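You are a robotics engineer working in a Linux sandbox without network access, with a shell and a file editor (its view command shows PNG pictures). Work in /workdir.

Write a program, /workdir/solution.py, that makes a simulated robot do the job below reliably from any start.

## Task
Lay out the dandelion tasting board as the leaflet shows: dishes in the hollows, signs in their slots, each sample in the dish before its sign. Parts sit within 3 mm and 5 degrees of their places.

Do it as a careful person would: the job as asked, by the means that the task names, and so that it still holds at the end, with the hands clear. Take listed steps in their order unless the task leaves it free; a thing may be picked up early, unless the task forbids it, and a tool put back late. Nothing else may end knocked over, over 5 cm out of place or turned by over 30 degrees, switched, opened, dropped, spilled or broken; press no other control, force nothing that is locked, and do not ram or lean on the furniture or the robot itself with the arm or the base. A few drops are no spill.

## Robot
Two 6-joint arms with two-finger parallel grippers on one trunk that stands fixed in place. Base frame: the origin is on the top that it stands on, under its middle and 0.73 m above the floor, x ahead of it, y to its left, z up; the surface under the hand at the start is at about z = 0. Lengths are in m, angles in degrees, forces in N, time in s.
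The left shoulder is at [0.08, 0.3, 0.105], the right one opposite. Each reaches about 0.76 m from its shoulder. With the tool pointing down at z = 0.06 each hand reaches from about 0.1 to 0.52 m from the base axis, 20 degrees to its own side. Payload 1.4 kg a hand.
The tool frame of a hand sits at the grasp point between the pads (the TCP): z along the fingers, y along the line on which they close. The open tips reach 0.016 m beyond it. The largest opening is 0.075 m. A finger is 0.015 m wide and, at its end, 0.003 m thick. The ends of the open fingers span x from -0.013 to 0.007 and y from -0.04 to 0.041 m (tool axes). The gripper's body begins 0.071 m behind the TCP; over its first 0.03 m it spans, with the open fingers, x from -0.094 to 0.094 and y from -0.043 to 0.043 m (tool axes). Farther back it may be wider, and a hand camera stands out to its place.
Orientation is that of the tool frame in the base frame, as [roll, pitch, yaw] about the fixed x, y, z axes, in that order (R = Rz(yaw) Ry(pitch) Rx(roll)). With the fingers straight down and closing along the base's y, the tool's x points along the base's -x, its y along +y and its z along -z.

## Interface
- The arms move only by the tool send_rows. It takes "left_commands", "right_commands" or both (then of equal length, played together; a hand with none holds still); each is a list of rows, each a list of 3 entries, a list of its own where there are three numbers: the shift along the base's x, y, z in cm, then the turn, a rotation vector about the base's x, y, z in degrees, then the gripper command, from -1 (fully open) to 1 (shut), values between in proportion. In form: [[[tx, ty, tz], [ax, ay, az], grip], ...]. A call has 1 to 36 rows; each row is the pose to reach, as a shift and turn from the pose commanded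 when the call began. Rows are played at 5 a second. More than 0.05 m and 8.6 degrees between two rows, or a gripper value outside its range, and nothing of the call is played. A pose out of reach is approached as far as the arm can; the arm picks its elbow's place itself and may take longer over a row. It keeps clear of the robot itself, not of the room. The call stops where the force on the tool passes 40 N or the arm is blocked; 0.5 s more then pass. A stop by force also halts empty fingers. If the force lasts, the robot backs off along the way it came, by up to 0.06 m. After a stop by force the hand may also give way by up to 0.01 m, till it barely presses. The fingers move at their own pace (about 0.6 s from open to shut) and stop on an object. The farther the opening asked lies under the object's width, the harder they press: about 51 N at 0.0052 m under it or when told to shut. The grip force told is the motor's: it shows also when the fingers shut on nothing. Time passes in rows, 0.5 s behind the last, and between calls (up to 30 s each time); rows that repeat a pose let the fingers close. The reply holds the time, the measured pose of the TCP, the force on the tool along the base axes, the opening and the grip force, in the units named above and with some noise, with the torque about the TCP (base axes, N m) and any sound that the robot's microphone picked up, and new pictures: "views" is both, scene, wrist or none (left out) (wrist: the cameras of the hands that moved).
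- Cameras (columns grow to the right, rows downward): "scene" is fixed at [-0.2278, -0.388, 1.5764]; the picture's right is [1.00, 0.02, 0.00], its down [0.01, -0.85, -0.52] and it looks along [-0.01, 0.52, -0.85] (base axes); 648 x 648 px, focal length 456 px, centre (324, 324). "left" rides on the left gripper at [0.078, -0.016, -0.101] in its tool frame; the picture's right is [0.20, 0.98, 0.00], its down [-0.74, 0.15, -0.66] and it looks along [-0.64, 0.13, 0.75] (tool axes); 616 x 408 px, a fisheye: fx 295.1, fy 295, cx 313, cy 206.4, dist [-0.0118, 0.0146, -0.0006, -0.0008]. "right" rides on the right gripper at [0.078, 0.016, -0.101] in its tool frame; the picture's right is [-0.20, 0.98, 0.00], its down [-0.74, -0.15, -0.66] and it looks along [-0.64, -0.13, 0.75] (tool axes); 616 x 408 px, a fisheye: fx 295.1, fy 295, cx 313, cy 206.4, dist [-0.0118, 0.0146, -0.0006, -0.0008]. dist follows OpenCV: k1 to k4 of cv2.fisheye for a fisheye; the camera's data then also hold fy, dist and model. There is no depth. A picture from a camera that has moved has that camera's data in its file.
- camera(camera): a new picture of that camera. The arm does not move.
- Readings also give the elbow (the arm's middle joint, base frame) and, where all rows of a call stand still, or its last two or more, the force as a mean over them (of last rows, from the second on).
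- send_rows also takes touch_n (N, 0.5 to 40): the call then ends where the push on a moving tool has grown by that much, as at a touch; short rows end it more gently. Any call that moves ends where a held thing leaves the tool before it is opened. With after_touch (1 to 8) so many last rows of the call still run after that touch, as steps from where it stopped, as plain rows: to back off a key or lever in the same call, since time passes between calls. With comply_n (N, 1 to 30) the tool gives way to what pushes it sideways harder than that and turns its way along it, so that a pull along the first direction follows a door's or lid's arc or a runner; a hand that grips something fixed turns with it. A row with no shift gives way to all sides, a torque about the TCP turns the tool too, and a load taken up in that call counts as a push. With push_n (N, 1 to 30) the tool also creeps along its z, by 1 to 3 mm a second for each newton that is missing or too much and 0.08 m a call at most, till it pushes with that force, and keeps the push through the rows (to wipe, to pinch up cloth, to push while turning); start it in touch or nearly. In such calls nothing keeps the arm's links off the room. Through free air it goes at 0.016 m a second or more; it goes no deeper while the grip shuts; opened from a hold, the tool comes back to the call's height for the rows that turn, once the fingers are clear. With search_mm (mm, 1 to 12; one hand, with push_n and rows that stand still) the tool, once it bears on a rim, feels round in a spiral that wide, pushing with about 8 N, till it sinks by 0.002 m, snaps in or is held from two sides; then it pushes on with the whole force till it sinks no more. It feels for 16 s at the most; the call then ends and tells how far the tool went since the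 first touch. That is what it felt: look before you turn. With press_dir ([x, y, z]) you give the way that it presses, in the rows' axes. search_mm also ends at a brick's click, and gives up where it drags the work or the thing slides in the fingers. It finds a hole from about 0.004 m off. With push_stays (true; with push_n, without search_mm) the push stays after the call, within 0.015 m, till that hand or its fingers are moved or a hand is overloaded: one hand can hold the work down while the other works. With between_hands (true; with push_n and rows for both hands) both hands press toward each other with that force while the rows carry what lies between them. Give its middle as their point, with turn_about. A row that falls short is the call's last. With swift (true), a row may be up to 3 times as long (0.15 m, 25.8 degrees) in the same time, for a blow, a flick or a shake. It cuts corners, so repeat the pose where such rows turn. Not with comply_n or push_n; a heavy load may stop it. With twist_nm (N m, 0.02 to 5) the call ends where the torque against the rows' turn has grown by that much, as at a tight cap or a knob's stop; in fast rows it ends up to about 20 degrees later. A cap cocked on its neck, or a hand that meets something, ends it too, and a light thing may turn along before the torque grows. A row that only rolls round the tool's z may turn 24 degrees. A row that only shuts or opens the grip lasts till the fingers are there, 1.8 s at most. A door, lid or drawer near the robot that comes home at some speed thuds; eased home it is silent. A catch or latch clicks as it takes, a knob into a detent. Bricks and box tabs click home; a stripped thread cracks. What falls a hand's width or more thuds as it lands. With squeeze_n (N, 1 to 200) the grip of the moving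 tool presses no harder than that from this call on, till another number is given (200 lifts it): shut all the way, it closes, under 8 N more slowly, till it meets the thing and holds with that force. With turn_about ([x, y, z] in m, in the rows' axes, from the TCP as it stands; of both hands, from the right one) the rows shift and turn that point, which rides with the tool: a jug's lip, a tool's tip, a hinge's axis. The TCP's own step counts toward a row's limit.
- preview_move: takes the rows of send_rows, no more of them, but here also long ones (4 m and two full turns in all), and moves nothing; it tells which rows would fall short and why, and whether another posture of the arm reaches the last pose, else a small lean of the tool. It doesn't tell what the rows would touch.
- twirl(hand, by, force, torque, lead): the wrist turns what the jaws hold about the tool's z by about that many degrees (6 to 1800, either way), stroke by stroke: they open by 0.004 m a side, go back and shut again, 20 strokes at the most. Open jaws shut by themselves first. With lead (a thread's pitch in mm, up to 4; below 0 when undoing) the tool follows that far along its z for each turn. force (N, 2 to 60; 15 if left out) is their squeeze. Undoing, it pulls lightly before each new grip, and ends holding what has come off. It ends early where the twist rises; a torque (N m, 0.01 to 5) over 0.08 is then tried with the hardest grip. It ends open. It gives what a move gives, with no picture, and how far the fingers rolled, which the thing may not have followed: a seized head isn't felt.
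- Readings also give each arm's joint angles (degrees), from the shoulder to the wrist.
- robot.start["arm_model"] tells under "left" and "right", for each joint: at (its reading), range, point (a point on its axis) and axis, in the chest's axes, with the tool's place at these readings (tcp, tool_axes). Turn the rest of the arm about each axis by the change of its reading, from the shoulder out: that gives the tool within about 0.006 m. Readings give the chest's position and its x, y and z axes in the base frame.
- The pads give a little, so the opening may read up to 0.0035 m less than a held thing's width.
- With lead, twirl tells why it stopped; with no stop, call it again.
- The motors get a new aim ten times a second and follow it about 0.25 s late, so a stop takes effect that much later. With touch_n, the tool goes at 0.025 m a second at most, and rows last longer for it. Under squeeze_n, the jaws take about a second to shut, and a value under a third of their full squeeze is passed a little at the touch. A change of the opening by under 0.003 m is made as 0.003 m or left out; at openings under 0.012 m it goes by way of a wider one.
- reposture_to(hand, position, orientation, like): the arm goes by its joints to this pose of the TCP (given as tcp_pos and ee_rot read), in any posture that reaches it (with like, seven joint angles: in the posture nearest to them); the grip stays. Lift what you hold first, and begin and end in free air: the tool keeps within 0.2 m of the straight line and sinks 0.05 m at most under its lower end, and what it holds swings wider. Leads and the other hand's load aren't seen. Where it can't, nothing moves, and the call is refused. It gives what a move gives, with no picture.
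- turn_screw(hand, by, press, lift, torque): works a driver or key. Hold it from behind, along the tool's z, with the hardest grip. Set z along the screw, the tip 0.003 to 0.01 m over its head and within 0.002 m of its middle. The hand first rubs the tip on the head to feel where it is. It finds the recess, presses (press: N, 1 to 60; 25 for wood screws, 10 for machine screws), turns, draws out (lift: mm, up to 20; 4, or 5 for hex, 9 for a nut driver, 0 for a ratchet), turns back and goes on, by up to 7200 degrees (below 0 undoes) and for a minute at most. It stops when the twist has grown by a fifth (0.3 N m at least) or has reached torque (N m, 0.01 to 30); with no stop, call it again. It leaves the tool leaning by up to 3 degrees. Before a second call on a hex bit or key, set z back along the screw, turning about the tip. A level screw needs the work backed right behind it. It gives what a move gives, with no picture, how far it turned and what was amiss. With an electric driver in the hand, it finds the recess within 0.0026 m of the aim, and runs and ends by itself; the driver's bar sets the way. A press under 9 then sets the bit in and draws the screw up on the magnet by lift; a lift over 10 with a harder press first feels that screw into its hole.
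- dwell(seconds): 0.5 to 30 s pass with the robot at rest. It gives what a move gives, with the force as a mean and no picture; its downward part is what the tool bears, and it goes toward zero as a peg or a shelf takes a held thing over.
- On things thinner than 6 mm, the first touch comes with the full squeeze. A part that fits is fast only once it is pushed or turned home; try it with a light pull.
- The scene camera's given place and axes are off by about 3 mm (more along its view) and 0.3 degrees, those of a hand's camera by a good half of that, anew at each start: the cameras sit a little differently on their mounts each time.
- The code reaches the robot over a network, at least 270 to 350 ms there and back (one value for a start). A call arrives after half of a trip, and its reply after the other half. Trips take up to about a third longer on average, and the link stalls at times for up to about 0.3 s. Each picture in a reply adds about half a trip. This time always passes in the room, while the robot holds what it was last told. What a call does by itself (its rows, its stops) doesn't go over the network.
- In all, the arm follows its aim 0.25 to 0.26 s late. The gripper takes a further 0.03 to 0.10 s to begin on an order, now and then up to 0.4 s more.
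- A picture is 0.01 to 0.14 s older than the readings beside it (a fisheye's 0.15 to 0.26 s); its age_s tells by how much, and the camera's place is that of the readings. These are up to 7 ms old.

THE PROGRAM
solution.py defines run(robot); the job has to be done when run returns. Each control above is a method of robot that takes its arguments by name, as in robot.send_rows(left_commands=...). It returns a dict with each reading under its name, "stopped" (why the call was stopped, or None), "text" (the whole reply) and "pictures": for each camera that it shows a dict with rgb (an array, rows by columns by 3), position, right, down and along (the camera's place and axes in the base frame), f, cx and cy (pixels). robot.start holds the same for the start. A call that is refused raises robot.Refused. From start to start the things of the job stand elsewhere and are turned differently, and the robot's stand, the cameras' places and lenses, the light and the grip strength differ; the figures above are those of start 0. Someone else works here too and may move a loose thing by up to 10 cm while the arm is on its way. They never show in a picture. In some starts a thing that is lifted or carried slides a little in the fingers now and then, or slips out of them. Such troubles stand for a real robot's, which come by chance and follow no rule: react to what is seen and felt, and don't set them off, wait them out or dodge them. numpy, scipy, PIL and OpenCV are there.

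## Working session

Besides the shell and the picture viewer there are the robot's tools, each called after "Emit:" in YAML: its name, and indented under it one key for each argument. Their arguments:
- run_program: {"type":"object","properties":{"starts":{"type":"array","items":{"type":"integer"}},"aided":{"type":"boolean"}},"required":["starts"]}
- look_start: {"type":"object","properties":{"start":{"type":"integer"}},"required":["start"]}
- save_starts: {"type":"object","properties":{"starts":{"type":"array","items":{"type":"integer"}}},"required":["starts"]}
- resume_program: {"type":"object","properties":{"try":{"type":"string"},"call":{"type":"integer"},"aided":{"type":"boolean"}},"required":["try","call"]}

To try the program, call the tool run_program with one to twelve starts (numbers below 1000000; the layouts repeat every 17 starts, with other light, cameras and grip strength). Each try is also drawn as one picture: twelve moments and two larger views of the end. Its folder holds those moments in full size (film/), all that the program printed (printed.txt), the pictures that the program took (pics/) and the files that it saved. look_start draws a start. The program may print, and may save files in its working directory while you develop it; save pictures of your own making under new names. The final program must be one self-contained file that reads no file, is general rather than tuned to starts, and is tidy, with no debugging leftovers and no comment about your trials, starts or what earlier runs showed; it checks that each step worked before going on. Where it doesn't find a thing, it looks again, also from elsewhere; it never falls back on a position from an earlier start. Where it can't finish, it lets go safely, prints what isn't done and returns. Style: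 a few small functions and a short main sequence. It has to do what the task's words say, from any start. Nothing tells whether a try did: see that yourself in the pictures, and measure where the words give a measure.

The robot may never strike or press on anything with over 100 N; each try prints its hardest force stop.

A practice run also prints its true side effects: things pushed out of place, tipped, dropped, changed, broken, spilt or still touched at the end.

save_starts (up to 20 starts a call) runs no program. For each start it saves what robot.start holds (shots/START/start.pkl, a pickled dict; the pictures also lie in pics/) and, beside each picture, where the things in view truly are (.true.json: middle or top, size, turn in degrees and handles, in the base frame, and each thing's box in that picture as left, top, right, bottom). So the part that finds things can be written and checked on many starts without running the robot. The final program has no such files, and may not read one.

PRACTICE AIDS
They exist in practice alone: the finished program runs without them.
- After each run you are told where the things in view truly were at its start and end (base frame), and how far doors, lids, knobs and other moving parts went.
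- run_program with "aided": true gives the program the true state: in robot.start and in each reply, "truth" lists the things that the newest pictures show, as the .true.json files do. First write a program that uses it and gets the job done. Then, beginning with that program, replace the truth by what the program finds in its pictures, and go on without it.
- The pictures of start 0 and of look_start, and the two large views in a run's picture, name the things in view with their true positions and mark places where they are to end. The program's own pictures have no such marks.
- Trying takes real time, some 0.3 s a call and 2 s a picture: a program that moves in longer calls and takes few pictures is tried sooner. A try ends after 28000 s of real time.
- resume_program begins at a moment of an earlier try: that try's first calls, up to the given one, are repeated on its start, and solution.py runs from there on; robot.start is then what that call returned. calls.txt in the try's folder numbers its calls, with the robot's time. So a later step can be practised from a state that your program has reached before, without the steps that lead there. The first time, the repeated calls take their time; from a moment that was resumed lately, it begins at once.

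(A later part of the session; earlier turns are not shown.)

```bash
cd /workdir/dev; cat p3.py p4.py
```

```text
# ---------------------------------------------------------------- grasps and ways

# width, squeeze (N) and tips (their height on it): how a part is held; depth: how far it sinks into
# its place; rest: its height before it is moved; period: the turn that leaves it unchanged;
# spares (mm of opening), offsets (mm along it) and tilts: the grasps to choose from, best first.
Kind = collections.namedtuple('Kind', 'width squeeze tips depth rest period spares offsets tilts')
SAMPLE_TILTS = (0, 10, -8, 20, -20, 35, -35)
KINDS = {
    'dish': Kind(0.052, 25, 0.011, 0.006, 0, 180, (20, 10), (0, -15, -30), (0, 10, 20, 30, 37, 44)),
    'sign': Kind(0.046, 45, 0.047, 0.016, 0.006, 360, (8,), (1,), (20, 10, 26, 32, 38, 43, 48)),
    'sprig': Kind(0.030, 4, 0.007, 0.018, 0, 360, (20, 10, 4), (3, 15), SAMPLE_TILTS),
    'lettuce': Kind(0.034, 4, 0.010, 0.018, 0, 360, (20, 10, 3), (2, 14, -14), SAMPLE_TILTS),
    'root': Kind(0.019, 5, 0.006, 0.018, 0, 360, (22, 12), (-3, 12, -16), SAMPLE_TILTS),
    'bloom': Kind(0.037, 4, 0.006, 0.018, 0, 30, (20, 10), (0,), SAMPLE_TILTS),
}
Grasp = collections.namedtuple('Grasp', 'tool gap cost square')
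CLEAR = 0.032  # straight rise that frees the fingers of a part, or a part of its place
TIPS = shift(z=-FINGER[0][0] * MM)
BODY = np.r_[grid(range(-94, 11, 26), range(-43, 44, 14), (-71, -101)),
             grid([94], range(-42, 11, 13), [-87]), grid([108], range(-42, 11, 13), [-104])]
STAND = [grid((-72, 72), (-72, 72), (0, 100)), np.r_[ring(68, 68, 0, 67), ring(68, 68, 135, 67), ring(9, 9, 200)]]
ROBOT = [Thing('mast', Shape(None, [grid((-45, 45), (-45, 45), (0, 600))]), np.eye(4)),
         Thing('shoulder', Shape(None, STAND), shift(*BASE[:2]))]
HOLDER = Shape(None, [grid((-45, 45), (-55, 55), (0, 20))])
LEAFLET = Shape(None, [np.r_[grid((100, 300), (-270, 270), [0]), grid((235, 300), (-270, 270), [266])]])


def grasps_of(kind):
    """Tool poses on a part; the steeper and the more central, the cheaper. Square ones suit its place."""
    flips = (0, 180) if kind.period == 360 else (0,)
    leans = (0,) if kind is KINDS['sign'] else (0, 12, -12)
    return [Grasp(placed(0, 0, kind.tips, flip) @ shift(offset * MM) @ pointing(tilt, lean) @ TIPS,
                  kind.width + spare * MM,
                  abs(tilt - kind.tilts[0]) + abs(offset - kind.offsets[0]) / 3 + 3 * abs(lean) + kind.spares[0] - spare,
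                  lean == 0 and abs(tilt - kind.tilts[0]) < 29)
            for flip, offset, tilt, lean, spare
            in itertools.product(flips, kind.offsets, kind.tilts, leans, kind.spares)]


@functools.lru_cache
def gripper_points(*gaps):
    blades = [finger(side, gap, FINGER) for side in (-1, 1) for gap in gaps]
    return np.vstack([BODY] + [dots(b[:-4], b[4:], 6 * MM)[0] for b in blades] + blades)


def clearance(points, obstacles):
    """The least distance of points from the table and from other things; negative inside them."""
    least = points[:, 2].min()
    for thing in obstacles:
        local = apply(inv(thing.pose), points)
        if np.maximum(thing.shape.low - local, local - thing.shape.high).max(1).min() < 0.03:
            for part in thing.shape.parts:
                least = min(least, (local @ part.equations[:, :3].T + part.equations[:, 3]).max(1).min())
    return least


def usable(arm, kind, pose, grasps, obstacles, release=False):
    """For each grasp that the arm can reach without a collision: (cost, the part's frame)."""
    found = {}
    for key, grasp in grasps.items():
        gaps = [kind.width + 3 * MM] if release else np.linspace(grasp.gap, kind.width, 3)
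        for angle in range(0, 360, kind.period):
            frame = pose @ turn(2, rad(angle))
            tool = frame @ grasp.tool
            if arm.reaches(tool, 2) and arm.reaches(shift(z=CLEAR) @ tool, 2):
                room = clearance(apply(tool, gripper_points(*gaps)), obstacles)
                elbow, roll = np.degrees(arm.joints_for(tool)[[2, 5]])
                cost = grasp.cost + 8 * max(4 - room / MM, 0) + 2 * max(45 - elbow, 0) + abs(roll) / 15
                if room > -1.2 * MM and cost < found.get(key, [np.inf])[0]:
                    found[key] = cost, frame
    return found


def footprint(shape):
    return around(ring(*shape.high[:2] / MM, 16), 0.01)[0]


def free_spots(part, obstacles):
    """Poses on the bare table near the robot, the nearest to the part first."""
    spots = [placed(*BASE[:2], 0, azimuth) @ placed(radius, 0, 0, yaw) for radius in np.arange(0.17, 0.42, 0.03)
             for azimuth in np.arange(-70, 71, 1.7 / radius) for yaw in range(0, 360, 20)]
    body = footprint(part.shape)
    for spot in sorted(spots, key=lambda spot: norm((spot - part.pose)[:2, 3])):
        if clearance(apply(spot, body), obstacles) > 0.015:
            yield spot


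def pairs(starts, ends):
    """(cost, key, frame at the end) of the grasps that suit both ends of a move, the cheapest first."""
    return sorted((starts[key][0] + ends[key][0], key, ends[key][1]) for key in starts if key in ends)


def detours(arm, part, picks, puts, grasps, obstacles):
    """Moves to free spots from which another grasp takes the part to its place, the cheapest first."""
    options, spots = [], 0
    for spot in free_spots(part, obstacles) if picks and puts and part.kind is not KINDS['sign'] else ():
        ups = usable(arm, part.kind, spot, {key: grasps[key] for key in puts}, obstacles)
        downs = ups and usable(arm, part.kind, spot, {key: grasps[key] for key in picks}, obstacles, release=True)
        if downs:
            options += [(cost + pairs(ups, puts)[0][0], key, frame) for cost, key, frame in pairs(picks, downs)]
            spots += 1
        if spots == 25:
            break
    yield from sorted(options, key=lambda option: option[0])


def above(arm, tool, rise):
    """The tool raised, and drawn toward the robot as far as its reach demands."""
    for back, less in sorted(itertools.product(np.arange(0, 0.1, 0.01), repeat=2), key=lambda p: p[0] + 2.5 * p[1]):
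        raised = shift(z=max(rise - less, CLEAR)) @ inward(tool, back)
        if arm.reaches(raised):
            return raised
    return tool


def inward(tool, distance):
    way = BASE[:2] - tool[:2, 3]
    return shift(*(distance * way / norm(way))) @ tool


def descent(arm, tool):
    """The way down to a tool pose, with a little to spare toward the robot."""
    tool = inward(tool, 3 * MM)
    return [above(arm, tool, 0.06)] + [shift(z=z) @ tool for z in np.linspace(CLEAR, -2 * MM, 8)]


def plan(arm, part, goal, obstacles):
    """A grasp, the part's frame, and where to take it: to the goal, or to a spot to regrasp it."""
    grasps = dict(enumerate(grasps_of(part.kind)))
    picks = usable(arm, part.kind, part.pose, grasps, obstacles)
    puts = usable(arm, part.kind, goal, {key: g for key, g in grasps.items() if g.square}, obstacles, release=True)
    for _, key, target in itertools.chain(pairs(picks, puts), detours(arm, part, picks, puts, grasps, obstacles)):
        grasp = grasps[key]
        if key in picks and not arm.allows(descent(arm, picks[key][1] @ grasp.tool), grasp.gap):
            del picks[key]
        if key in picks and arm.allows(descent(arm, target @ grasp.tool), grasp.gap):
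            return grasp, picks[key][1], target
    raise Trouble(f'no grasp takes the {part.name} to its place')


def drawn_in(arm, tool):
    """The same turn of the arm and of the wrist, with the hand high up and close to the robot."""
    q = arm.joints_for(tool)
    q[1:5] = arm.joints_for(shift(BASE[0] + 0.25, BASE[1], 0.175) @ pointing(12))[1:5]
    return arm.pose_at(q)


def travel(arm, goal, obstacles, load):
    """Go by the shortest of a few ways on which the hand and its load keep clear of everything."""
    here = arm.pose_at(arm.aim)
    points = np.r_[gripper_points(round(max(arm.gap, arm.opening()), 3)), load]
    first, last = drawn_in(arm, here), drawn_in(arm, goal)

    def badness(way):
        stops = [arm.joints_for(pose) for pose in [here] + way]
        course = [a + share * (b - a) for a, b in zip(stops, stops[1:])
                  for share in np.arange(0, 1, 0.06 / (np.abs(b - a)[:5].max() + 0.3 * abs(b - a)[5] + 0.06))]
        room = np.array([clearance(apply(arm.pose_at(q), points), obstacles) for q in course]) / MM
        return np.sum(np.maximum(12 - room, 0)**2) + 20 * len(way)

    return arm.swing(*min([[goal], [first, goal], [last, goal], [first, last, goal]], key=badness))


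# ---------------------------------------------------------------- finding things

FINGERS = Shape('grey', [finger(side, WIDEST, FINGER[k:k + 2]) for side in (-1, 1) for k in (0, 1)],
                spacing=1.5 * MM)
MIDDLE, EVERYWHERE = (0.3, 0.3), 0.52
PLAY = np.array([1.0, 1.3]) * MM  # of a dish in its hollow

# How far from its middle (mm along and across the dish) a sample's outline puts it: held, and lying.
SEEMS_HELD = {'sprig': (2.1, 0.4), 'lettuce': (-1.2, 0.3), 'root': (2.5, 0.5), 'bloom': (1.0, -0.4)}
SEEMS_LYING = {'sprig': (1.3, -0.1), 'lettuce': (-1.9, -0.5), 'root': (0.2, 0.4), 'bloom': (-1.4, -0.6)}


def overviews(arm, twist=0, tilt=6):
    """Tool poses that show the whole table, at a height at which nothing is in the way."""
    azimuths = np.arange(68, -80, -28) + twist
    near = [placed(*BASE[:2], 0, a) @ shift(0.16, 0, 0.13) @ pointing() for a in azimuths]
    far = [placed(*BASE[:2], 0, a) @ shift(0.3 + 0.005 * tilt, 0, 0.16) @ pointing(tilt) for a in azimuths[::-1]]
    return [view if arm.reaches(view) else above(arm, shift(z=-0.04) @ view, 0.04) for view in near + far]


def mount_error(arm, pictures):
    """How far the camera sits off its given place, told by where the open fingers show."""
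    shifts = []
    for picture in map(copy.copy, pictures):
        picture.free = np.float32(np.indices(picture.free.shape)[0] < 262)
        tool = arm.pose_at(picture.joints)
        shifts.append(to_step(inv(tool) @ fit(picture, FINGERS, tool, (3, 3, 3, 0.05, 0.05, 0.05)).pose)[:3])
    return -np.median(shifts, axis=0)


def adjust(arm, sightings, board, mount):
    """Choose the arm's errors and the board's pose so that all sightings of the board agree."""
    spread = np.r_[rad([0.3, 0.8, 0.8, 3, 2.5, 2.5]), 0.002, 0.002, 0.005, rad([0.2, 0.7, 0.1]),
                   [0.4 * MM] * 3, rad([0.15] * 3), 0.05, 0.05, 0.2]
    usual = np.r_[np.zeros(12), mount, np.zeros(6)]
    jitter = np.diag(np.r_[[0.5 * MM] * 3, rad([0.12] * 3)]**2)
    terms = [(picture, inv(inv(picture.camera()) @ seen.pose),
              np.linalg.cholesky(inv(inv(seen.information / 2) + jitter)).T) for picture, seen in sightings]

    def board_for(scaled):
        values = usual + spread * scaled
        arm.set_errors(values[:18])
        return board @ shift(*values[18:20]) @ turn(2, values[20])

    def misses(scaled):
        pose = board_for(scaled)
        return np.r_[scaled, np.ravel([weight @ to_step(seen @ inv(picture.camera()) @ pose)
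                                       for picture, seen, weight in terms])]

    return board_for(least_squares(misses, np.zeros(21), loss='soft_l1', max_nfev=30).x)


def calibrate(arm, pictures):
    """Find the board and learn from it how the arm's readings err. Gives the board's pose."""
    def sightings(guesses, spread, reaches):
        fits = [(picture, fit(picture, BOARD, pose, spread, (), reaches)) for picture, pose in guesses]
        return [(picture, seen) for picture, seen in fits if seen.support > 0.8 and seen.count > 200]

    mount = mount_error(arm, pictures[:5])
    rough = search(pictures, BOARD, 0, MIDDLE, EVERYWHERE)[0][1]
    guesses = [(picture, search([picture], BOARD, 0, rough[:2, 3], 0.05)[0][1]) for picture in pictures]
    seen = sightings(guesses, (15, 15, 10, 4, 4, 5), (18, 14, 10, 8, 5, 3, 2))
    if len(seen) < 2:
        raise Trouble('the board is not to be seen')
    board = adjust(arm, seen, rough, mount)
    for y, z, yaw, tilt in ((-0.05, 0.13, 80, 8), (0, 0.12, 40, 0), (0, 0.14, 0, 25), (0, 0.12, -40, 0),
                            (0.05, 0.13, -80, 8)):
        view = board @ placed(-0.07, y, z, yaw) @ pointing(tilt)
        if arm.reaches(view):
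            pictures = pictures + [arm.swing(view)]
    return adjust(arm, sightings([(p, board) for p in pictures], (8, 8, 6, 2, 2, 3), (12, 8, 5, 3, 2)), board, mount)


def nearest(pictures, pose):
    """The two pictures that show a place from closest by."""
    def distance(picture):
        local = apply(inv(picture.camera()) @ pose, grid((-25, 25), (-25, 25), [25]))
        return norm(local[0]) / (read(picture.free, picture.pixels(local)[None]).mean() + 0.01)
    return sorted(pictures, key=distance)[:2]


def view_of(arm, pose):
    """A tool pose from which a place shows just beyond the fingertips."""
    offset = pose[:2, 3] - BASE[:2]
    facing = placed(*BASE[:2], 0, np.degrees(np.arctan2(offset[1], offset[0])))
    views = [facing @ shift(np.clip(norm(offset) - 0.02, 0.13, 0.44), 0, 0.115) @ pointing(tilt)
             for tilt in range(0, 40, 4)]
    return next(filter(arm.reaches, views), views[-1])


class Bench:
    """The board, its parts in the leaflet's order, and the arm that looks after them."""

    def __init__(self, arm):
        self.arm = arm
        self.load = self.held = self.source = None  # the part in the hand, its pose there, and where it was taken
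        self.board_lost = False
        self.board, self.holder = Thing('board', BOARD), Thing('holder', HOLDER)
        self.dishes = [Thing(f'dish for the {name}', DISH, None, KINDS['dish'], shift(HOLLOW_X, y, HOLLOW_FLOOR))
                       for name, y in ROWS.items()]
        self.signs = [Thing(f'{name} sign', SIGNS[name], None, KINDS['sign'], shift(SLOT_X, y, SLOT_FLOOR))
                      for name, y in ROWS.items()]
        self.samples = [Thing(name, shape, None, KINDS[name], shift(HOLLOW_X, ROWS[name], DISH_FLOOR))
                        for name, shape in SAMPLES.items()]
        self.parts = self.dishes + self.signs + self.samples

    def others(self, thing):
        return [t for t in self.parts + [self.board, self.holder] if t is not thing and t.pose is not None]

    def obstacles(self, part):
        """What the fingers must not touch; the board counts only up to the floor of its hollows."""
        sunk = Thing('board', BOARD, shift(z=HOLLOW_FLOOR - BOARD_TOP) @ self.board.pose)
        return [t for t in self.others(part) if t is not self.board] + [sunk] + ROBOT

    def dish_under(self, part, pose):
        dishes = [dish for dish in self.dishes if dish.pose is not None and dish.covers(pose)]
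        return dishes[0] if dishes and part in self.samples else None

    def go(self, goal):
        """Travel to a tool pose and take a picture there."""
        leaflet = Thing('leaflet', LEAFLET, self.board.pose)
        load = apply(self.held, self.load.shape.corners) if self.load else np.zeros((0, 3))
        return travel(self.arm, goal, self.others(self.load) + [leaflet] + ROBOT, load)

    def follow(self, base, pose):
        """Give the board or the holder a new pose; what stands on it goes along."""
        for part in self.parts:
            if part is not self.load and part.pose is not None and base.covers(part.pose):
                part.pose = pose @ inv(base.pose) @ part.pose
        base.pose = pose

    def survey(self):
        pictures = [self.arm.swing(view) for view in overviews(self.arm)]
        self.board.pose = calibrate(self.arm, pictures)
        for part in self.parts:
            part.pose = next(iter(self.candidates(part, pictures, MIDDLE, EVERYWHERE)), None)
        for sign in self.signs:
            if sign.pose is None:
                self.find(sign)
        poses = np.array([sign.pose for sign in self.signs])
        self.holder.pose = level(poses.mean(0))
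        self.signs.sort(key=lambda sign: apply(inv(self.holder.pose), sign.pose[:3, 3])[0])

    def sweep(self, twist):
        """Look over the whole table again, also for a board that has been moved."""
        self.arm.gap = WIDEST
        pictures = [self.go(view) for view in overviews(self.arm, twist, 16)]
        rough = search(pictures, BOARD, 0, self.board.pose[:2, 3], 0.13)[0][1]
        seen = max((fit(picture, BOARD, rough, (15, 15, 1, 0.3, 0.3, 5), (), (18, 12, 8, 5, 3, 2))
                    for picture in pictures), key=lambda seen: seen.count)
        if seen.support > 0.5:
            self.follow(self.board, level(seen.pose))
            self.board_lost = False
        return pictures

    def sight_place(self, part, picture):
        """A part's place as it appears from here, which takes up what the calibration misses.

        That of a sample is told by its dish, and lies halfway between the middles of dish and hollow.
        """
        dish = self.dish_under(part, self.board.pose @ part.place)
        mark = dish or self.board
        seen = fit(picture, mark.shape, mark.pose, (4, 4, 1, 0.3, 0.3, 1), self.others(mark), (8, 5, 3, 2))
        if seen.support < 0.55:
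            self.board_lost = True
            raise Trouble(f'the {mark.name} is no longer where it was')
        board = seen.pose @ inv(mark.pose) @ self.board.pose
        self.follow(self.board, level(board))
        place = board @ part.place
        return between(place, seen.pose @ shift(z=DISH_FLOOR - HOLLOW_FLOOR), 0.5) if dish else place

    def candidates(self, part, pictures, centre, radius):
        """Poses that the part may have, the likeliest first."""
        found = []
        for height, on_board in ((part.kind.rest, False), (part.place[2, 3], True)):
            if not on_board or norm(self.board.pose[:2, 3] - centre) < radius + 0.19:
                found += [(score, pose) for score, pose in search(pictures, part.shape, height, centre, radius, 6)
                          if score > (0.17 if part.shape is DISH else 0.45) and self.board.covers(pose) == on_board]
        twins = [t.pose for t in self.others(part) if t.shape is part.shape]
        rated = []
        for score, pose in found:
            if all(norm((pose - twin)[:2, 3]) > 0.035 for twin in twins):
                best = max((self.match(part, picture, pose) for picture in nearest(pictures, pose)),
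                           key=lambda seen: seen.support)
                rated.append((score + best.support, best))
        return [seen.pose for _, seen in sorted(rated, key=lambda r: -r[0]) if seen.support > 0.6]

    def match(self, part, picture, pose):
        """Fit a part near a rough pose; a long sample is tried both ways round and is greener at its tip."""
        def rating(seen):
            ends = apply(inv(picture.camera()) @ seen.pose, grid((-35, -32, 32, 35), [0], [11]))
            blue = read(picture.tint, picture.pixels(ends)[None])[0, :, 1]
            return seen.support + 0.5 * (blue[:2].mean() - blue[2:].mean())

        ways = (0, 180) if part in self.samples and part.kind.period == 360 else (0,)
        starts = [pose @ turn(2, rad(way)) @ shift(-part.shape.bulk) for way in ways]
        return max((self.refit(part, picture, start, (16, 12, 8, 5, 3, 2)) for start in starts), key=rating)

    def refit(self, part, picture, pose, reaches=(12, 8, 5, 3, 2)):
        """Fit a resting part; the outline of a sample tells too little about its height."""
        spread = (8, 8, 0.5, 0.5, 0.5, 10) if part in self.samples else (8, 8, 2, 1.5, 1.5, 10)
        return fit(picture, part.shape, pose, spread, self.others(part), reaches)

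    def spot(self, part, picture, guess):
        """The part's pose if this picture shows it near the guess."""
        seen = self.refit(part, picture, guess)
        if seen.support > 0.8:
            return seen.pose
        return next(iter(self.candidates(part, [picture], guess[:2, 3], 0.07)), None)

    def find(self, part):
        """Look for a part where it was last seen, else all over the table. Gives the picture."""
        if self.board_lost:
            self.sweep(0)
        before = part.pose
        guesses = [] if before is None else [before]
        for twist in (0, 12, None):
            for guess in guesses[:3]:
                self.arm.gap = WIDEST
                picture = self.go(view_of(self.arm, guess))
                pose = self.spot(part, picture, guess)
                if pose is not None:
                    if self.in_holder(part, before) and abs(pose[2, 3] - before[2, 3]) < 5 * MM:
                        self.follow(self.holder, level(pose @ inv(before) @ self.holder.pose))
                    part.pose = pose
                    return picture
            part.pose = None
            if twist is not None:
                guesses = self.candidates(part, self.sweep(twist), MIDDLE, EVERYWHERE)
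        raise Trouble(f'the {part.name} is not to be seen')

    def in_holder(self, part, pose):
        known = pose is not None and self.holder.pose is not None
        return part in self.signs and known and pose[2, 2] > 0.95 and self.holder.covers(pose)

    def in_place(self, part, picture):
        """Whether the picture, which shows the part, shows it in its place."""
        if not self.board.covers(part.pose):
            return False
        pose = part.pose
        place = self.sight_place(part, picture)
        part.pose = pose
        local = min((inv(place) @ pose @ turn(2, rad(angle)) for angle in range(0, 360, part.kind.period)),
                    key=lambda local: abs(heading(local)))
        if part in self.samples:
            off = norm(local[:2, 3] / MM - SEEMS_LYING[part.name])
            return off < 2.8 and (abs(heading(local)) < 4.5 or part.name == 'bloom')
        corners = part.shape.corners
        moved = (apply(local, corners) - corners) / MM
        if norm(moved.mean(0)[:2]) > 5 or abs(heading(local)) > 5 or moved[:, 2].max() > 4:
            return False
        seat = np.clip(local[:2, 3], -PLAY, PLAY) if part in self.dishes else (0, 0)
        part.pose = self.board.pose @ part.place @ shift(*seat)
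        return True
```

```bash
cd /workdir/dev; cat p5.py dbg.py mk.sh obs.py
```

```text
# ---------------------------------------------------------------- moving things

NUDGES = [(0, 0), (1.5, 0), (-1.5, 0), (0, 1.5), (0, -1.5), (3, 0), (-3, 0)]  # mm, to feel for a hole


def grasp_frame(bench, part):
    """The frame to grasp a part by: in a dish the fingers have room only along its walls."""
    dish = bench.dish_under(part, part.pose)
    if dish is None or part.name == 'bloom':
        return part.pose
    local = inv(dish.pose) @ part.pose
    return dish.pose @ placed(local[0, 3], 0, local[2, 3] + 2.5 * MM, 180 * round(heading(local) / 180))


def take_hold(bench, part, grasp):
    """Close in on a part, looking again on the way down, and grip it."""
    arm, guess = bench.arm, part.pose

    def look_again(picture):
        seen = bench.refit(part, picture, guess)
        if seen.support < 0.55 or apart(seen.pose, guess)[0] > 0.012:
            raise Trouble(f'the {part.name} is no longer where it was')
        part.pose = seen.pose
        return grasp_frame(bench, part) @ grasp.tool

    arm.gap = grasp.gap
    tool = look_again(bench.go(above(arm, grasp_frame(bench, part) @ grasp.tool, 0.06)))
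    tool = look_again(arm.settle(shift(z=CLEAR) @ tool, 1))
    for learn in (0.6, 0.3, 0):
        tool = look_again(arm.settle(tool, learn))
        if arm.held_up() > 5 * MM:
            raise Trouble(f'the fingers do not get down beside the {part.name}')
        if apart(arm.pose(), tool)[0] < 2 * MM:
            break
    arm.grip(0, part.kind.squeeze)
    picture = arm.look()
    if part in bench.samples:
        part.pose = bench.refit(part, picture, part.pose).pose
    bench.load, bench.held, bench.source = part, inv(arm.pose()) @ part.pose, part.pose
    if not holds(bench):
        raise Trouble(f'the {part.name} is not between the fingers')
    if part not in bench.samples:  # the pads square a part that has flat sides
        across = bench.held[:3, 1] * np.sign(bench.held[1, 1])
        bench.held = to_pose([0, 0, 0, *np.cross(across, (0, 1, 0))]) @ bench.held


def holds(bench):
    width = bench.load.kind.width if bench.load else np.inf
    return bench.arm.gap == 0 and 0.6 * width < bench.arm.opening() < width + 6 * MM


def sight_load(bench, picture):
    """The pose of the held part in the tool's frame, for it may slide in the fingers."""
    part, tool = bench.load, bench.arm.pose()
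    if not holds(bench):
        raise Trouble(f'the {part.name} has left the fingers')

    def slid(down, pitch):
        held = shift(z=0.01 + down) @ turn(1, rad(pitch)) @ shift(z=-0.01) @ bench.held
        return fit(picture, part.shape, tool @ held, (2.5, 1.5, 2.5, 1, 4, 1.5), bench.others(part),
                   pivot=apply(inv(held), (0, 0, 0.01)))

    seen = slid(0, 0)
    if seen.support < 0.75:
        best = max((slid(down, pitch) for down in (0, 5 * MM) for pitch in (-30, -15, 0, 15, 30)),
                   key=lambda other: other.support)
        if best.support > seen.support + 0.1:
            seen, bench.held = best, inv(tool) @ best.pose
    if seen.support < 0.45:
        raise Trouble(f'the {part.name} has shifted in the fingers')
    part.pose = seen.pose
    return inv(tool) @ seen.pose


def rise(arm, height):
    """Go straight up out of whatever the hand is in, then on to a height above where it was."""
    start = arm.pose_at(arm.aim)
    if arm.reaches(shift(z=CLEAR) @ start):
        arm.slide(shift(z=CLEAR) @ start)
    arm.slide(above(arm, start, height), 0.02)


def carry_to(bench, goal):
    """Lift the held part and lower it to a goal, steering by what the camera sees."""
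    arm, part = bench.arm, bench.load
    spin = inv(bench.board.pose @ part.place) @ goal
    home = norm(spin[:3, 3]) < 0.1 * MM
    spin = shift(*MM * np.array(SEEMS_HELD.get(part.name, (0, 0)))) @ spin

    def aim(picture):
        held = sight_load(bench, picture)
        return (bench.sight_place(part, picture) @ spin if home else goal) @ inv(held)

    def hover(tool, height, offset):
        for learn in (0.6, 0.5, 0.4, 0.4):
            tool = aim(arm.settle(offset @ shift(z=height) @ tool, learn))
            if arm.held_up() > 5 * MM:
                raise Trouble(f'something is in the way of the {part.name}')
            if norm((arm.pose() - offset @ tool)[:2, 3]) < 0.9 * MM:
                break
        return tool

    def sinks(nudge, tool):
        offset = shift(*MM * np.array(nudge))
        tool = hover(tool, part.kind.depth + 3 * MM, offset)
        arm.settle(offset @ shift(z=-3 * MM) @ tool, 0)
        return (arm.pose() - tool)[2, 3] < 0.55 * part.kind.depth

    rise(arm, 0.08 if part in bench.signs else 0.065)
    tool = aim(bench.go(above(arm, goal @ inv(bench.held), 0.07 if part in bench.signs else 0.05)))
    tool = aim(arm.settle(shift(z=part.kind.depth + 0.01) @ tool, 1))
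    if home and part in bench.samples:
        tool = hover(tool, part.kind.depth + 3 * MM, np.eye(4))
        hover(tool, (5 if part.name == 'lettuce' else 1) * MM, np.eye(4))
    elif not home and not bench.in_holder(part, goal):
        arm.settle(tool, 0)
    elif not any(sinks(nudge, tool) for nudge in NUDGES):
        raise Trouble(f'the {part.name} does not go in')
    part.pose = bench.board.pose @ part.place if home else goal


def let_go(bench):
    """Open the fingers a little and rise; where a dish's walls stop them, try again higher up."""
    arm, part = bench.arm, bench.load
    tight = part and bench.dish_under(part, part.pose)
    for _ in range(4 if part else 0):
        gap = min(arm.opening() + (3 if tight else 6) * MM, WIDEST)
        arm.grip(gap)
        if not tight or arm.opening() > gap - 0.6 * MM:
            break
        arm.grip(0, part.kind.squeeze)
        arm.settle(shift(z=2.5 * MM) @ arm.pose_at(arm.aim), 0)
    bench.load = None
    rise(arm, 0.065)


def draw_holder(bench):
    """If some sign is hard to reach, draw the holder a little closer by its nearest sign."""
    arm, holder, kind = bench.arm, bench.holder, KINDS['sign']
    signs = [sign for sign in bench.signs if bench.in_holder(sign, sign.pose)]
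    grasps = dict(enumerate(grasps_of(kind)))
    easy = {key: grasp for key, grasp in grasps.items() if grasp.cost < 15}
    if all(usable(arm, kind, sign.pose, easy, []) for sign in signs):
        return

    def stretch(change, sign):
        tool = shift(z=CLEAR) @ change @ sign.pose @ grasps[0].tool
        return norm(tool[:3, 3] - tool[:3, :3] @ HAND - BASE)

    def is_free(change):
        ways = [between(holder.pose, change @ holder.pose, share) for share in (0.5, 1)]
        rest = [thing for thing in bench.others(holder) if thing not in signs]
        return clearance(np.vstack([apply(way, footprint(HOLDER)) for way in ways]), rest) > 8 * MM

    changes = [holder.pose @ placed(x, y, 0, yaw) @ inv(holder.pose) for yaw in range(-20, 21, 5)
               for x, y, _ in grid(range(-36, 37, 6), range(-36, 37, 6), [0]) if np.hypot(x, y) < 0.037]
    changes.sort(key=lambda change: max(stretch(change, sign) for sign in signs))
    change = next(filter(is_free, changes), np.eye(4))
    sign = min(signs, key=lambda sign: stretch(np.eye(4), sign))
    bench.find(sign)
    picks = usable(arm, kind, sign.pose, grasps, bench.obstacles(sign))
    if not picks:
        raise Trouble('the signs are out of reach')
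    take_hold(bench, sign, grasps[pairs(picks, picks)[0][1]])
    start = arm.pose()
    for _ in range(2):
        arm.settle(change @ start, 0, 0.004)
    bench.follow(holder, level(arm.pose() @ inv(start) @ holder.pose))
    sign.pose = arm.pose() @ bench.held
    arm.settle(level(arm.pose() @ inv(start)) @ start, 0)
    let_go(bench)


def move(bench, part):
    """Take a part to its place, or to a spot from which the next grasp can."""
    pose, place = part.pose, bench.board.pose @ part.place
    if part in bench.samples and not bench.dish_under(part, place):
        raise Trouble(f'there is no dish for the {part.name}')
    upright = Thing(part.name, part.shape, grasp_frame(bench, part), part.kind)
    grasp, frame, goal = plan(bench.arm, upright, place, bench.obstacles(part))
    part.pose = pose @ inv(upright.pose) @ frame
    take_hold(bench, part, grasp)
    carry_to(bench, goal)
    let_go(bench)


def put_back(bench, by_sight):
    """Take the load back to where it came from."""
    arm, tool = bench.arm, bench.source @ inv(bench.held)
    if by_sight:
        return carry_to(bench, bench.source)
    rise(arm, 0.065)
    bench.go(above(arm, tool, 0.06))
    arm.settle(shift(z=CLEAR) @ tool, 1)
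    arm.settle(shift(z=2 * MM) @ tool, 0)
    bench.load.pose = bench.source


def recover(bench, trouble):
    """Put back what the hand still holds, and bring the hand up."""
    print('Trying again:', trouble)
    part = bench.load
    for by_sight in (True, False):
        with contextlib.suppress(Trouble):
            if holds(bench):
                put_back(bench, by_sight)
            break
    if part and not holds(bench):
        below = bench.arm.pose() @ bench.held
        part.pose = level(below, part.place[2, 3] if bench.board.covers(below) else part.kind.rest)
    with contextlib.suppress(Trouble):
        let_go(bench)


def lay(bench, part, moves):
    """Move a part, at most so many times, until a look shows it in its place. Tells if it does."""
    for left in range(moves, -1, -1):
        try:
            if bench.in_place(part, bench.find(part)):
                return True
            if left:
                move(bench, part)
        except Trouble as trouble:
            recover(bench, trouble)
    return False


def run(robot):
    bench = Bench(Arm(robot))
    bench.survey()
    for part in bench.dishes + bench.signs + bench.samples:
        if part is bench.signs[0]:
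            try:
                draw_holder(bench)
            except Trouble as trouble:
                recover(bench, trouble)
        lay(bench, part, 7)
    for part in bench.dishes + bench.signs + bench.samples:
        if not lay(bench, part, 2):
            print('not done:', part.name)
    bench.go(shift(BASE[0] + 0.2, BASE[1], 0.2) @ pointing(20))


# ================= development harness (not part of the final program)
import pickle, sys, time, traceback
EV=[]; CALLS=[0]; TR={}; SH={id(BOARD):'board',id(DISH):'dish',id(FINGERS):'fingers',**{id(v):k+' sign' for k,v in SIGNS.items()},**{id(v):k for k,v in SAMPLES.items()}}
TN={'tasting board':'board','tasting dish':'dish','root sign':'root sign','flower sign':'bloom sign','leaf sign':'sprig sign','lettuce sign':'lettuce sign','lettuce heart':'lettuce','root stick':'root','dandelion leaf sprig':'sprig','dandelion bloom':'bloom'}
def ev(kind,**k): EV.append(dict(kind=kind,call=CALLS[0],**k))
class Spy:
    def __init__(s,r): s.r=r; s.start=r.start; s.Refused=r.Refused
    def __getattr__(s,n):
        def call(**k):
            r=getattr(s.r,n)(**k); CALLS[0]+=1
            ev('call',pic='left' in (r.get('pictures') or {}),reply={a:b for a,b in r.items() if a not in('pictures','truth')},n=len(k.get('left_commands',())),who=[f.name for f in traceback.extract_stack(limit=7)[:-1]])
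            return r
        return call
_pi=Picture.__init__
def _pinit(s,arm):
    _pi(s,arm); s.id=CALLS[0]; ev('pic',view={**s.view,'rgb':None},n=CALLS[0]-(RESUME[1] if RESUME else 0),q=s.joints,opening=arm.opening(),truth=arm.reply.get('truth'))
Picture.__init__=_pinit
_fit=fit
def fit(picture,shape,pose,spread,others=(),*a,**k):
    f=_fit(picture,shape,pose,spread,others,*a,**k)
    ev('fit',pic=picture.id,shape=SH.get(id(shape)),start=pose,pose=f.pose,support=f.support,count=f.count,spread=spread,args=a,kw=k,others=[(SH.get(id(o.shape),o.name),o.pose) for o in others],who=sys._getframe(1).f_code.co_name)
    return f
_reach=Arm.settle
def _r(s,goal,*a,**k):
    out=_reach(s,goal,*a,**k); ev('reach',miss=(s.pose()-goal)[:3,3],goal=goal,who=sys._getframe(1).f_code.co_name,sag=s.sag); return out
Arm.settle=_r
_print=print
def print(*a): ev('print',text=' '.join(map(str,a))); _print(f'[{CALLS[0]}]',*a)
BENCH=[]; _bi=Bench.__init__
def _binit(s,arm): _bi(s,arm); BENCH.append(s)
Bench.__init__=_binit
def snapshot(b): return dict(errors=b.arm.errors,first=b.arm.first_joints,mount=b.arm.given_mount,board=b.board.pose,holder=b.holder.pose,parts=[p.pose for p in b.parts],signs=[p.name for p in b.signs],arm={k:getattr(b.arm,k) for k in ('aim','sent','sag','gap','slack','squeeze')})
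_lay=lay
def lay(b,part,*a):
    ev('lay',name=part.name,state=snapshot(b))
    if ONLY and not ONLY(b,part): return True
    return _lay(b,part,*a)
def report(truth):
    T=[(TN[t['name']],t) for t in truth if t['name'] in TN]; b=[t for n,t in T if n=='board'][0]; B=placed(*b['centre'][:2],0,b['yaw']+90); o=[]
    for n,t in sorted(T,key=lambda a:(a[0]!='dish','sign' not in a[0],a[1]['centre'][1])):
        if n=='board': continue
        p=apply(inv(B),t['centre'])*1000; y=min(ROWS.values(),key=lambda y:abs(y*1000-p[1])) if n=='dish' else ROWS[n.split()[0]]
        a=t['yaw']-b['yaw']-(90 if n in SAMPLES else 0); per=180 if n=='dish' else 360
        d=p[:2]-[1000*(SLOT_X if 'sign' in n else HOLLOW_X),y*1000]
        o.append(f"{n[:3]}{'S' if 'sign' in n else ''}"+('--' if norm(d)>60 else f"({d[0]:.1f},{d[1]:.1f},z{t['foot_top_z'][0]*1000:.0f},{(a+per/2)%per-per/2:.0f}d,t{t['tilt']})"))
    _print(' '.join(o))
ONLY=None; RESUME=None
_run=run
def run(robot):
    spy=Spy(robot); t0=time.process_time()
    if RESUME:
        old=pickle.load(open(f'/workdir/runs/{RESUME[0]}/ev.pkl','rb'))['ev']; st=[e for e in old if e['kind']=='lay' and e['call']==RESUME[1]][0]['state']; CALLS[0]=RESUME[1]
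        def survey(b):
            a=b.arm; a.first_joints,a.given_mount=st['first'],st['mount']; a.__dict__.update(st['arm']); a.set_errors(st['errors']); b.board.pose=st['board']; b.holder.pose=st['holder']; b.signs.sort(key=lambda s:st['signs'].index(s.name))
            for p,q in zip(b.parts,st['parts']): p.pose=q
        Bench.survey=survey
    try: _run(spy)
    except Exception: _print(traceback.format_exc()[-900:])
    r=robot.send_rows(right_commands=[[[0,0,0],[0,0,0],-1]],views='both')
    for e in EV:
        for t in e.get('truth') or ():
            if t['name']!='tasting dish': TR[t['name']]=t
    if 'truth' in r:
        names={t['name'] for t in r['truth']}; report(list(r['truth'])+[t for n,t in TR.items() if n not in names])
    pickle.dump(dict(ev=EV,state=snapshot(BENCH[0]),end=r.get('truth')),open('ev.pkl','wb'))
    _print('calls',CALLS[0],'pics',sum(e['kind']=='pic' for e in EV),'cpu %.0f'%(time.process_time()-t0))
#!/bin/bash
# mk.sh final | mk.sh dev "extra python"
cd /workdir/dev
if [ "$1" = final ]; then cat p1.py p2.py p3.py p4.py p5.py > ../solution.py
else cat p1.py p2.py p3.py p4.py p5.py dbg.py > ../solution.py; echo "$2" >> ../solution.py; fi
python3 -m py_compile ../solution.py && wc -l ../solution.py
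# collect observations of samples with true poses: python3 obs.py 018 017
exec(open('/workdir/dev/t33.py').read().split("\nif __name__")[0])
def tpose(t):
    n=TN[t['name']]; return placed(*t['centre'][:2],t['foot_top_z'][0],t['yaw']+(0 if n in SAMPLES else 90))
def things(R,c):
    return [Thing(TN[t['name']],SHP[TN[t['name']]],tpose(t)) for t in R.pics[c]['truth'] if t['name'] in TN]
def gather(runs):
  O={k:[] for k in SAMPLES}
  for n in sorted(sum((glob.glob(f'/workdir/runs/{r}*') for r in runs),[])):
    if n.endswith('017_start9'): continue
    R=Run(os.path.basename(n)); seen={}; who={e['call']:e['who'] for e in R.ev if e['kind']=='call'}; name=None; lays={}
    for e in R.ev:
        if e['kind']=='lay': name=e['name']
        if e['kind']=='pic': lays[e['call']]=name
    for c,name in lays.items():
        if name not in SAMPLES: continue
        w=who[c]; tool=R.a.pose_at(R.pics[c]['q']); t=R.truth(c,name,tool)
        if not t or t['tilt']>3 or norm(np.subtract(t['centre'],tool[:3,3])[:2])>0.05: continue
        z=t['foot_top_z'][0]
        kind='check' if 'find' in w and abs(z-.024)<.0015 else 'far' if 'find' in w and z<.001 else 'near' if 'take_hold' in w and 'settle' in w and z<.001 else 'grip' if 'look' in w and z<.001 else 'low' if 'hover' in w and z<.036 else 'high' if 'hover' in w else None
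        if not kind or seen.get((name,kind),0)>=(2 if kind in('near',) else 1): continue
        T=things(R,c); me=[x for x in T if x.name==name][0]; p=R.pic(c); fix=np.eye(4)
        if kind in('check','low','high'):
            D=[x for x in T if x.shape is DISH]
            if not D: continue
            D=min(D,key=lambda x:norm((x.pose-me.pose)[:2,3]))
            if norm((D.pose-me.pose)[:2,3])>0.008: continue
            d=fit(p,DISH,D.pose,(4,4,1,.3,.3,1),[x for x in T if x is not D],(8,5,3,2))
            if d.support<.85: continue
            fix=d.pose@inv(D.pose)
        seen[name,kind]=seen.get((name,kind),0)+1
        O[name].append(dict(run=os.path.basename(n),c=c,kind=kind,pose=fix@me.pose,others=[(x.name,fix@x.pose) for x in T if x is not me],tool=tool,dish=fix@D.pose if kind in('check','low','high') else None))
  return O
if __name__=='__main__':
    O=gather(sys.argv[1:]); pickle.dump(O,open('obs.pkl','wb'))
    for k,v in O.items(): print(k,collections.Counter(o['kind'] for o in v))
```

```bash
cd /workdir/dev; cat evl.py; echo ------; cat t33.py; echo -----; cat t42.py; echo ----; cat ev.py; ls /workdir/runs | tail -40; df -h /workdir | tail -1
```

```text
exec(open('/workdir/dev/ev.py').read().replace("__name__=='__main__'","0"))
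------
exec(open("/workdir/dev/t27.py").read().split("if __name__")[0])
def trel(R,c,name,near):
    t=R.truth(c,name,near); d=R.truth(c,'dish',near); b=R.truth(c,'board',near)
    if not(t and d and b): return None
    return apply(inv(placed(*d['centre'][:2],0,b['yaw']+90)),t['centre'])*1000,t
def lasts(run):
  for n in sorted(glob.glob(f'/workdir/runs/{run}*')):
    R=Run(os.path.basename(n)); first=set()
    for k in carries(R):
        if k['name'] not in SAMPLES or k['w']<12 or k['rec']: continue
        c=max(c for c in R.pics if c<k['c1']); F=[e for e in R.ev if e['kind']=='fit' and e['pic']==c]
        s=[f for f in F if f['who']=='slid']; d=[f for f in F if f['who']=='sight_place']; nx=[x for x in R.pics if x>k['c1']]
        if not s or not d or not nx: continue
        yield n,R,k,c,s[0],d[0],nx[0],k['name'] not in first
        first.add(k['name'])
if __name__=='__main__':
  res={}
  for n,R,k,c,s,d,nx,first in lasts(sys.argv[1]):
    name=k['name']; a=trel(R,c,name,s['pose']); b=trel(R,nx,name,s['pose'])
    if not a or not b or b[1]['tilt']>6: continue
    l=inv(d['pose'])@s['pose']; e=apply(l,(0,0,SAMPLES[name].high[2]/2))*1000+[0,0,20]
    tool=R.a.pose_at(R.pics[c]['q']); tl=inv(d['pose'])@tool
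    res.setdefault((name,first),[]).append([*(e-a[0]),*(b[0]-a[0]),*b[0][:2],*e[:2],np.degrees(np.arctan2(tl[0,2],-tl[2,2])),a[1]['tilt'],k['w']])
  for k,v in sorted(res.items()):
    v=np.array(v); print(k,len(v)); print('   mean est-true',v.mean(0)[:3],'release',v.mean(0)[3:6],'final',v.mean(0)[6:8],'est',v.mean(0)[8:10],v.mean(0)[10:]); print('   sd           ',v.std(0)[:3],'       ',v.std(0)[3:6],'     ',v.std(0)[6:8],'   ',v.std(0)[8:10],v.std(0)[10:])
-----
exec(open("/workdir/dev/t33.py").read().split("\nif __name__")[0])
ims=[]; want=sys.argv[2]
for n,R,k,c,s,d,nx,first in lasts(sys.argv[1]):
    name=k['name']; a=trel(R,c,name,s['pose'])
    if name!=want or not a or not first or a[1]['tilt']>5 or len(ims)>=12: continue
    p=R.pic(c); l=inv(d['pose'])@s['pose']; e=apply(l,(0,0,SAMPLES[name].high[2]/2))*1000+[0,0,20]-a[0]
    P=d['pose']@shift(-e[0]*MM,-e[1]*MM)@l; P[2,3]=d['pose'][2,3]-0.02+a[1]['foot_top_z'][0]
    sc=3; im=cv2.resize(p.view['rgb'],None,fx=sc,fy=sc,interpolation=cv2.INTER_CUBIC); cam=p.camera()
    M=np.vstack([m[:,:3] for m,_ in SAMPLES[name].marks(apply(inv(P),cam[:3,3]))]); u=(p.pixels(apply(inv(cam)@P,M))+.5)*sc-.5
    for q in u: cv2.circle(im,tuple(int(v) for v in q.round()),1,(0,255,255),-1)
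    oth=[Thing(o,SHP.get(o,HOLDER),q) for o,q in s['others']]
    _,px,nm,w=measure(p,SAMPLES[name],s['pose'],oth,3)
    for q,ww in zip(px,w):
        if ww>0: cv2.circle(im,tuple(int(v) for v in ((q+.5)*sc-.5).round()),1,(255,0,0),-1)
    cc=(u.min(0)+u.max(0))/2; im=cv2.getRectSubPix(im,(300,640),tuple(float(v) for v in cc)); cv2.putText(im,f'{n[-2:]} {c} e{e[0]:.1f}',(3,14),0,.5,(255,255,0),1); ims.append(im)
sheet([cv2.resize(i,None,fx=.75,fy=.75,interpolation=cv2.INTER_AREA) for i in ims],6)
----
exec(open('/workdir/dev/off.py').read())
SHP={'board':BOARD,'dish':DISH,'fingers':FINGERS,**{k+' sign':v for k,v in SIGNS.items()},**SAMPLES}
TN={'tasting board':'board','tasting dish':'dish','root sign':'root sign','flower sign':'bloom sign','leaf sign':'sprig sign','lettuce sign':'lettuce sign','lettuce heart':'lettuce','root stick':'root','dandelion leaf sprig':'sprig','dandelion bloom':'bloom'}
class Run:
    def __init__(s,name):
        name=sorted(glob.glob(f'/workdir/runs/{name}*'),key=len)[0]; s.name=name
        s.D=pickle.load(open(name+'/ev.pkl','rb')); s.ev=s.D['ev']; s.a=A(s.D['state']); s.pics={e['call']:e for e in s.ev if e['kind']=='pic'}
    def file(s,c):
        F=sorted((f for f in glob.glob(s.name+'/pics/*_left.png')),key=lambda f:int(os.path.basename(f).split('_')[0]))[1:]; L=[e['call'] for e in s.ev if e['kind']=='call' and e.get('pic')] or list(s.pics); return F[L.index(c)]
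    def pic(s,c):
        e=s.pics[c]; p=s.a.pic(dict(q=e['q'],opening=e['opening'],view={**e['view'],'rgb':cv2.imdecode(e['view']['rgb'],1) if e['view']['rgb'] is not None else cv2.imread(s.file(c))[:,:,::-1].copy()})); p.id=c; return p
    def truth(s,c,shape,near):
        T=[t for t in s.pics[c]['truth'] or () if TN.get(t['name'])==shape]
        return min(T,key=lambda t:norm(np.array(t['centre'][:2])-near[:2,3]),default=None)
    def log(s,lo=0,hi=9999,fits=True,calls=False):
        for e in s.ev:
            if not lo<=e['call']<=hi: continue
            k=e['kind']
            if k=='lay': print(e['call'],'LAY',e['name'])
            if k=='print': print(e['call'],'PRINT',e['text'])
            if k=='reach': print(e['call'],'  settle',e.get('who'),e['miss']*1000,'goal',e['goal'][:3,3]*1000,'tilt %.0f'%np.degrees(np.arccos(-e['goal'][2,2])))
            if k=='call' and (calls or e['reply']['stopped'] or 'heard' in e['reply']['text'] or 'grip' in e['who']):
                r=e['reply']; print(e['call'],'   call',e['n'],'/'.join(e['who'][-4:-1]),np.array(r['left_tcp_pos'])*1000,'F',r['left_wrist_force'],'op',r['left_opening'],r['left_grip_force'],r['stopped'] or '')
            if k=='fit' and e['who'] not in ('<listcomp>','<genexpr>','mount_error','sightings') and e['pic']==e['call'] and fits:
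                t=s.truth(e['pic'],e['shape'],e['pose']); x=''
                if t:
                    c=apply(e['pose'],(0,0,SHP[e['shape']].high[2]/2)); x='err %s %.1f tilt %s/%.1f'%((c-t['centre'])*1000,(heading(e['pose'])-t['yaw']-(0 if e['shape'] in SAMPLES else 90)+90)%180-90,t.get('tilt'),np.degrees(np.arccos(min(1,e['pose'][2,2]))))
                print(e['call'],'  fit',e['who'],e['shape'],'s%.2f n%d'%(e['support'],e['count']),'moved',err(e['start'],e['pose']).round(1),x)
    def show(s,calls,sc=1,crop=None,n=3):
        ims=[]
        for c in calls:
            p=s.pic(c); F=[e for e in s.ev if e['kind']=='fit' and e['pic']==c and e['shape']!='fingers']
            im=overlay(p,[(SHP[e['shape']],e['pose'],(255,0,255) if e['shape']!='board' else (0,255,255)) for e in F],sc,None)
            if crop: x,y,w,h=[int(v*sc) for v in crop]; im=im[y:y+h,x:x+w].copy()
            cv2.putText(im,str(c),(3,14),0,.5,(255,255,0),1); ims.append(im)
        sheet(ims,n)
if __name__=='__main__' and len(sys.argv)>1:
    R=Run(sys.argv[1]); R.log(*[int(v) for v in sys.argv[2:]])
009_start2
009_start20
009_start5
009_start8
009_start9
010_start0
011_start0
011_start1
011_start15
011_start3
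012_start3
013_start12
013_start8
014_start8
015_start8
016_start8
017_start10
017_start11
017_start13
017_start14
017_start16
017_start2
017_start4
017_start5
017_start6
017_start7
017_start8
017_start9
018_start13
018_start14
018_start16
018_start17
018_start18
018_start2
018_start29
018_start32
018_start37
018_start6
018_start8
018_start9
/dev/vda        252G  5.5G   76G   7% /
```

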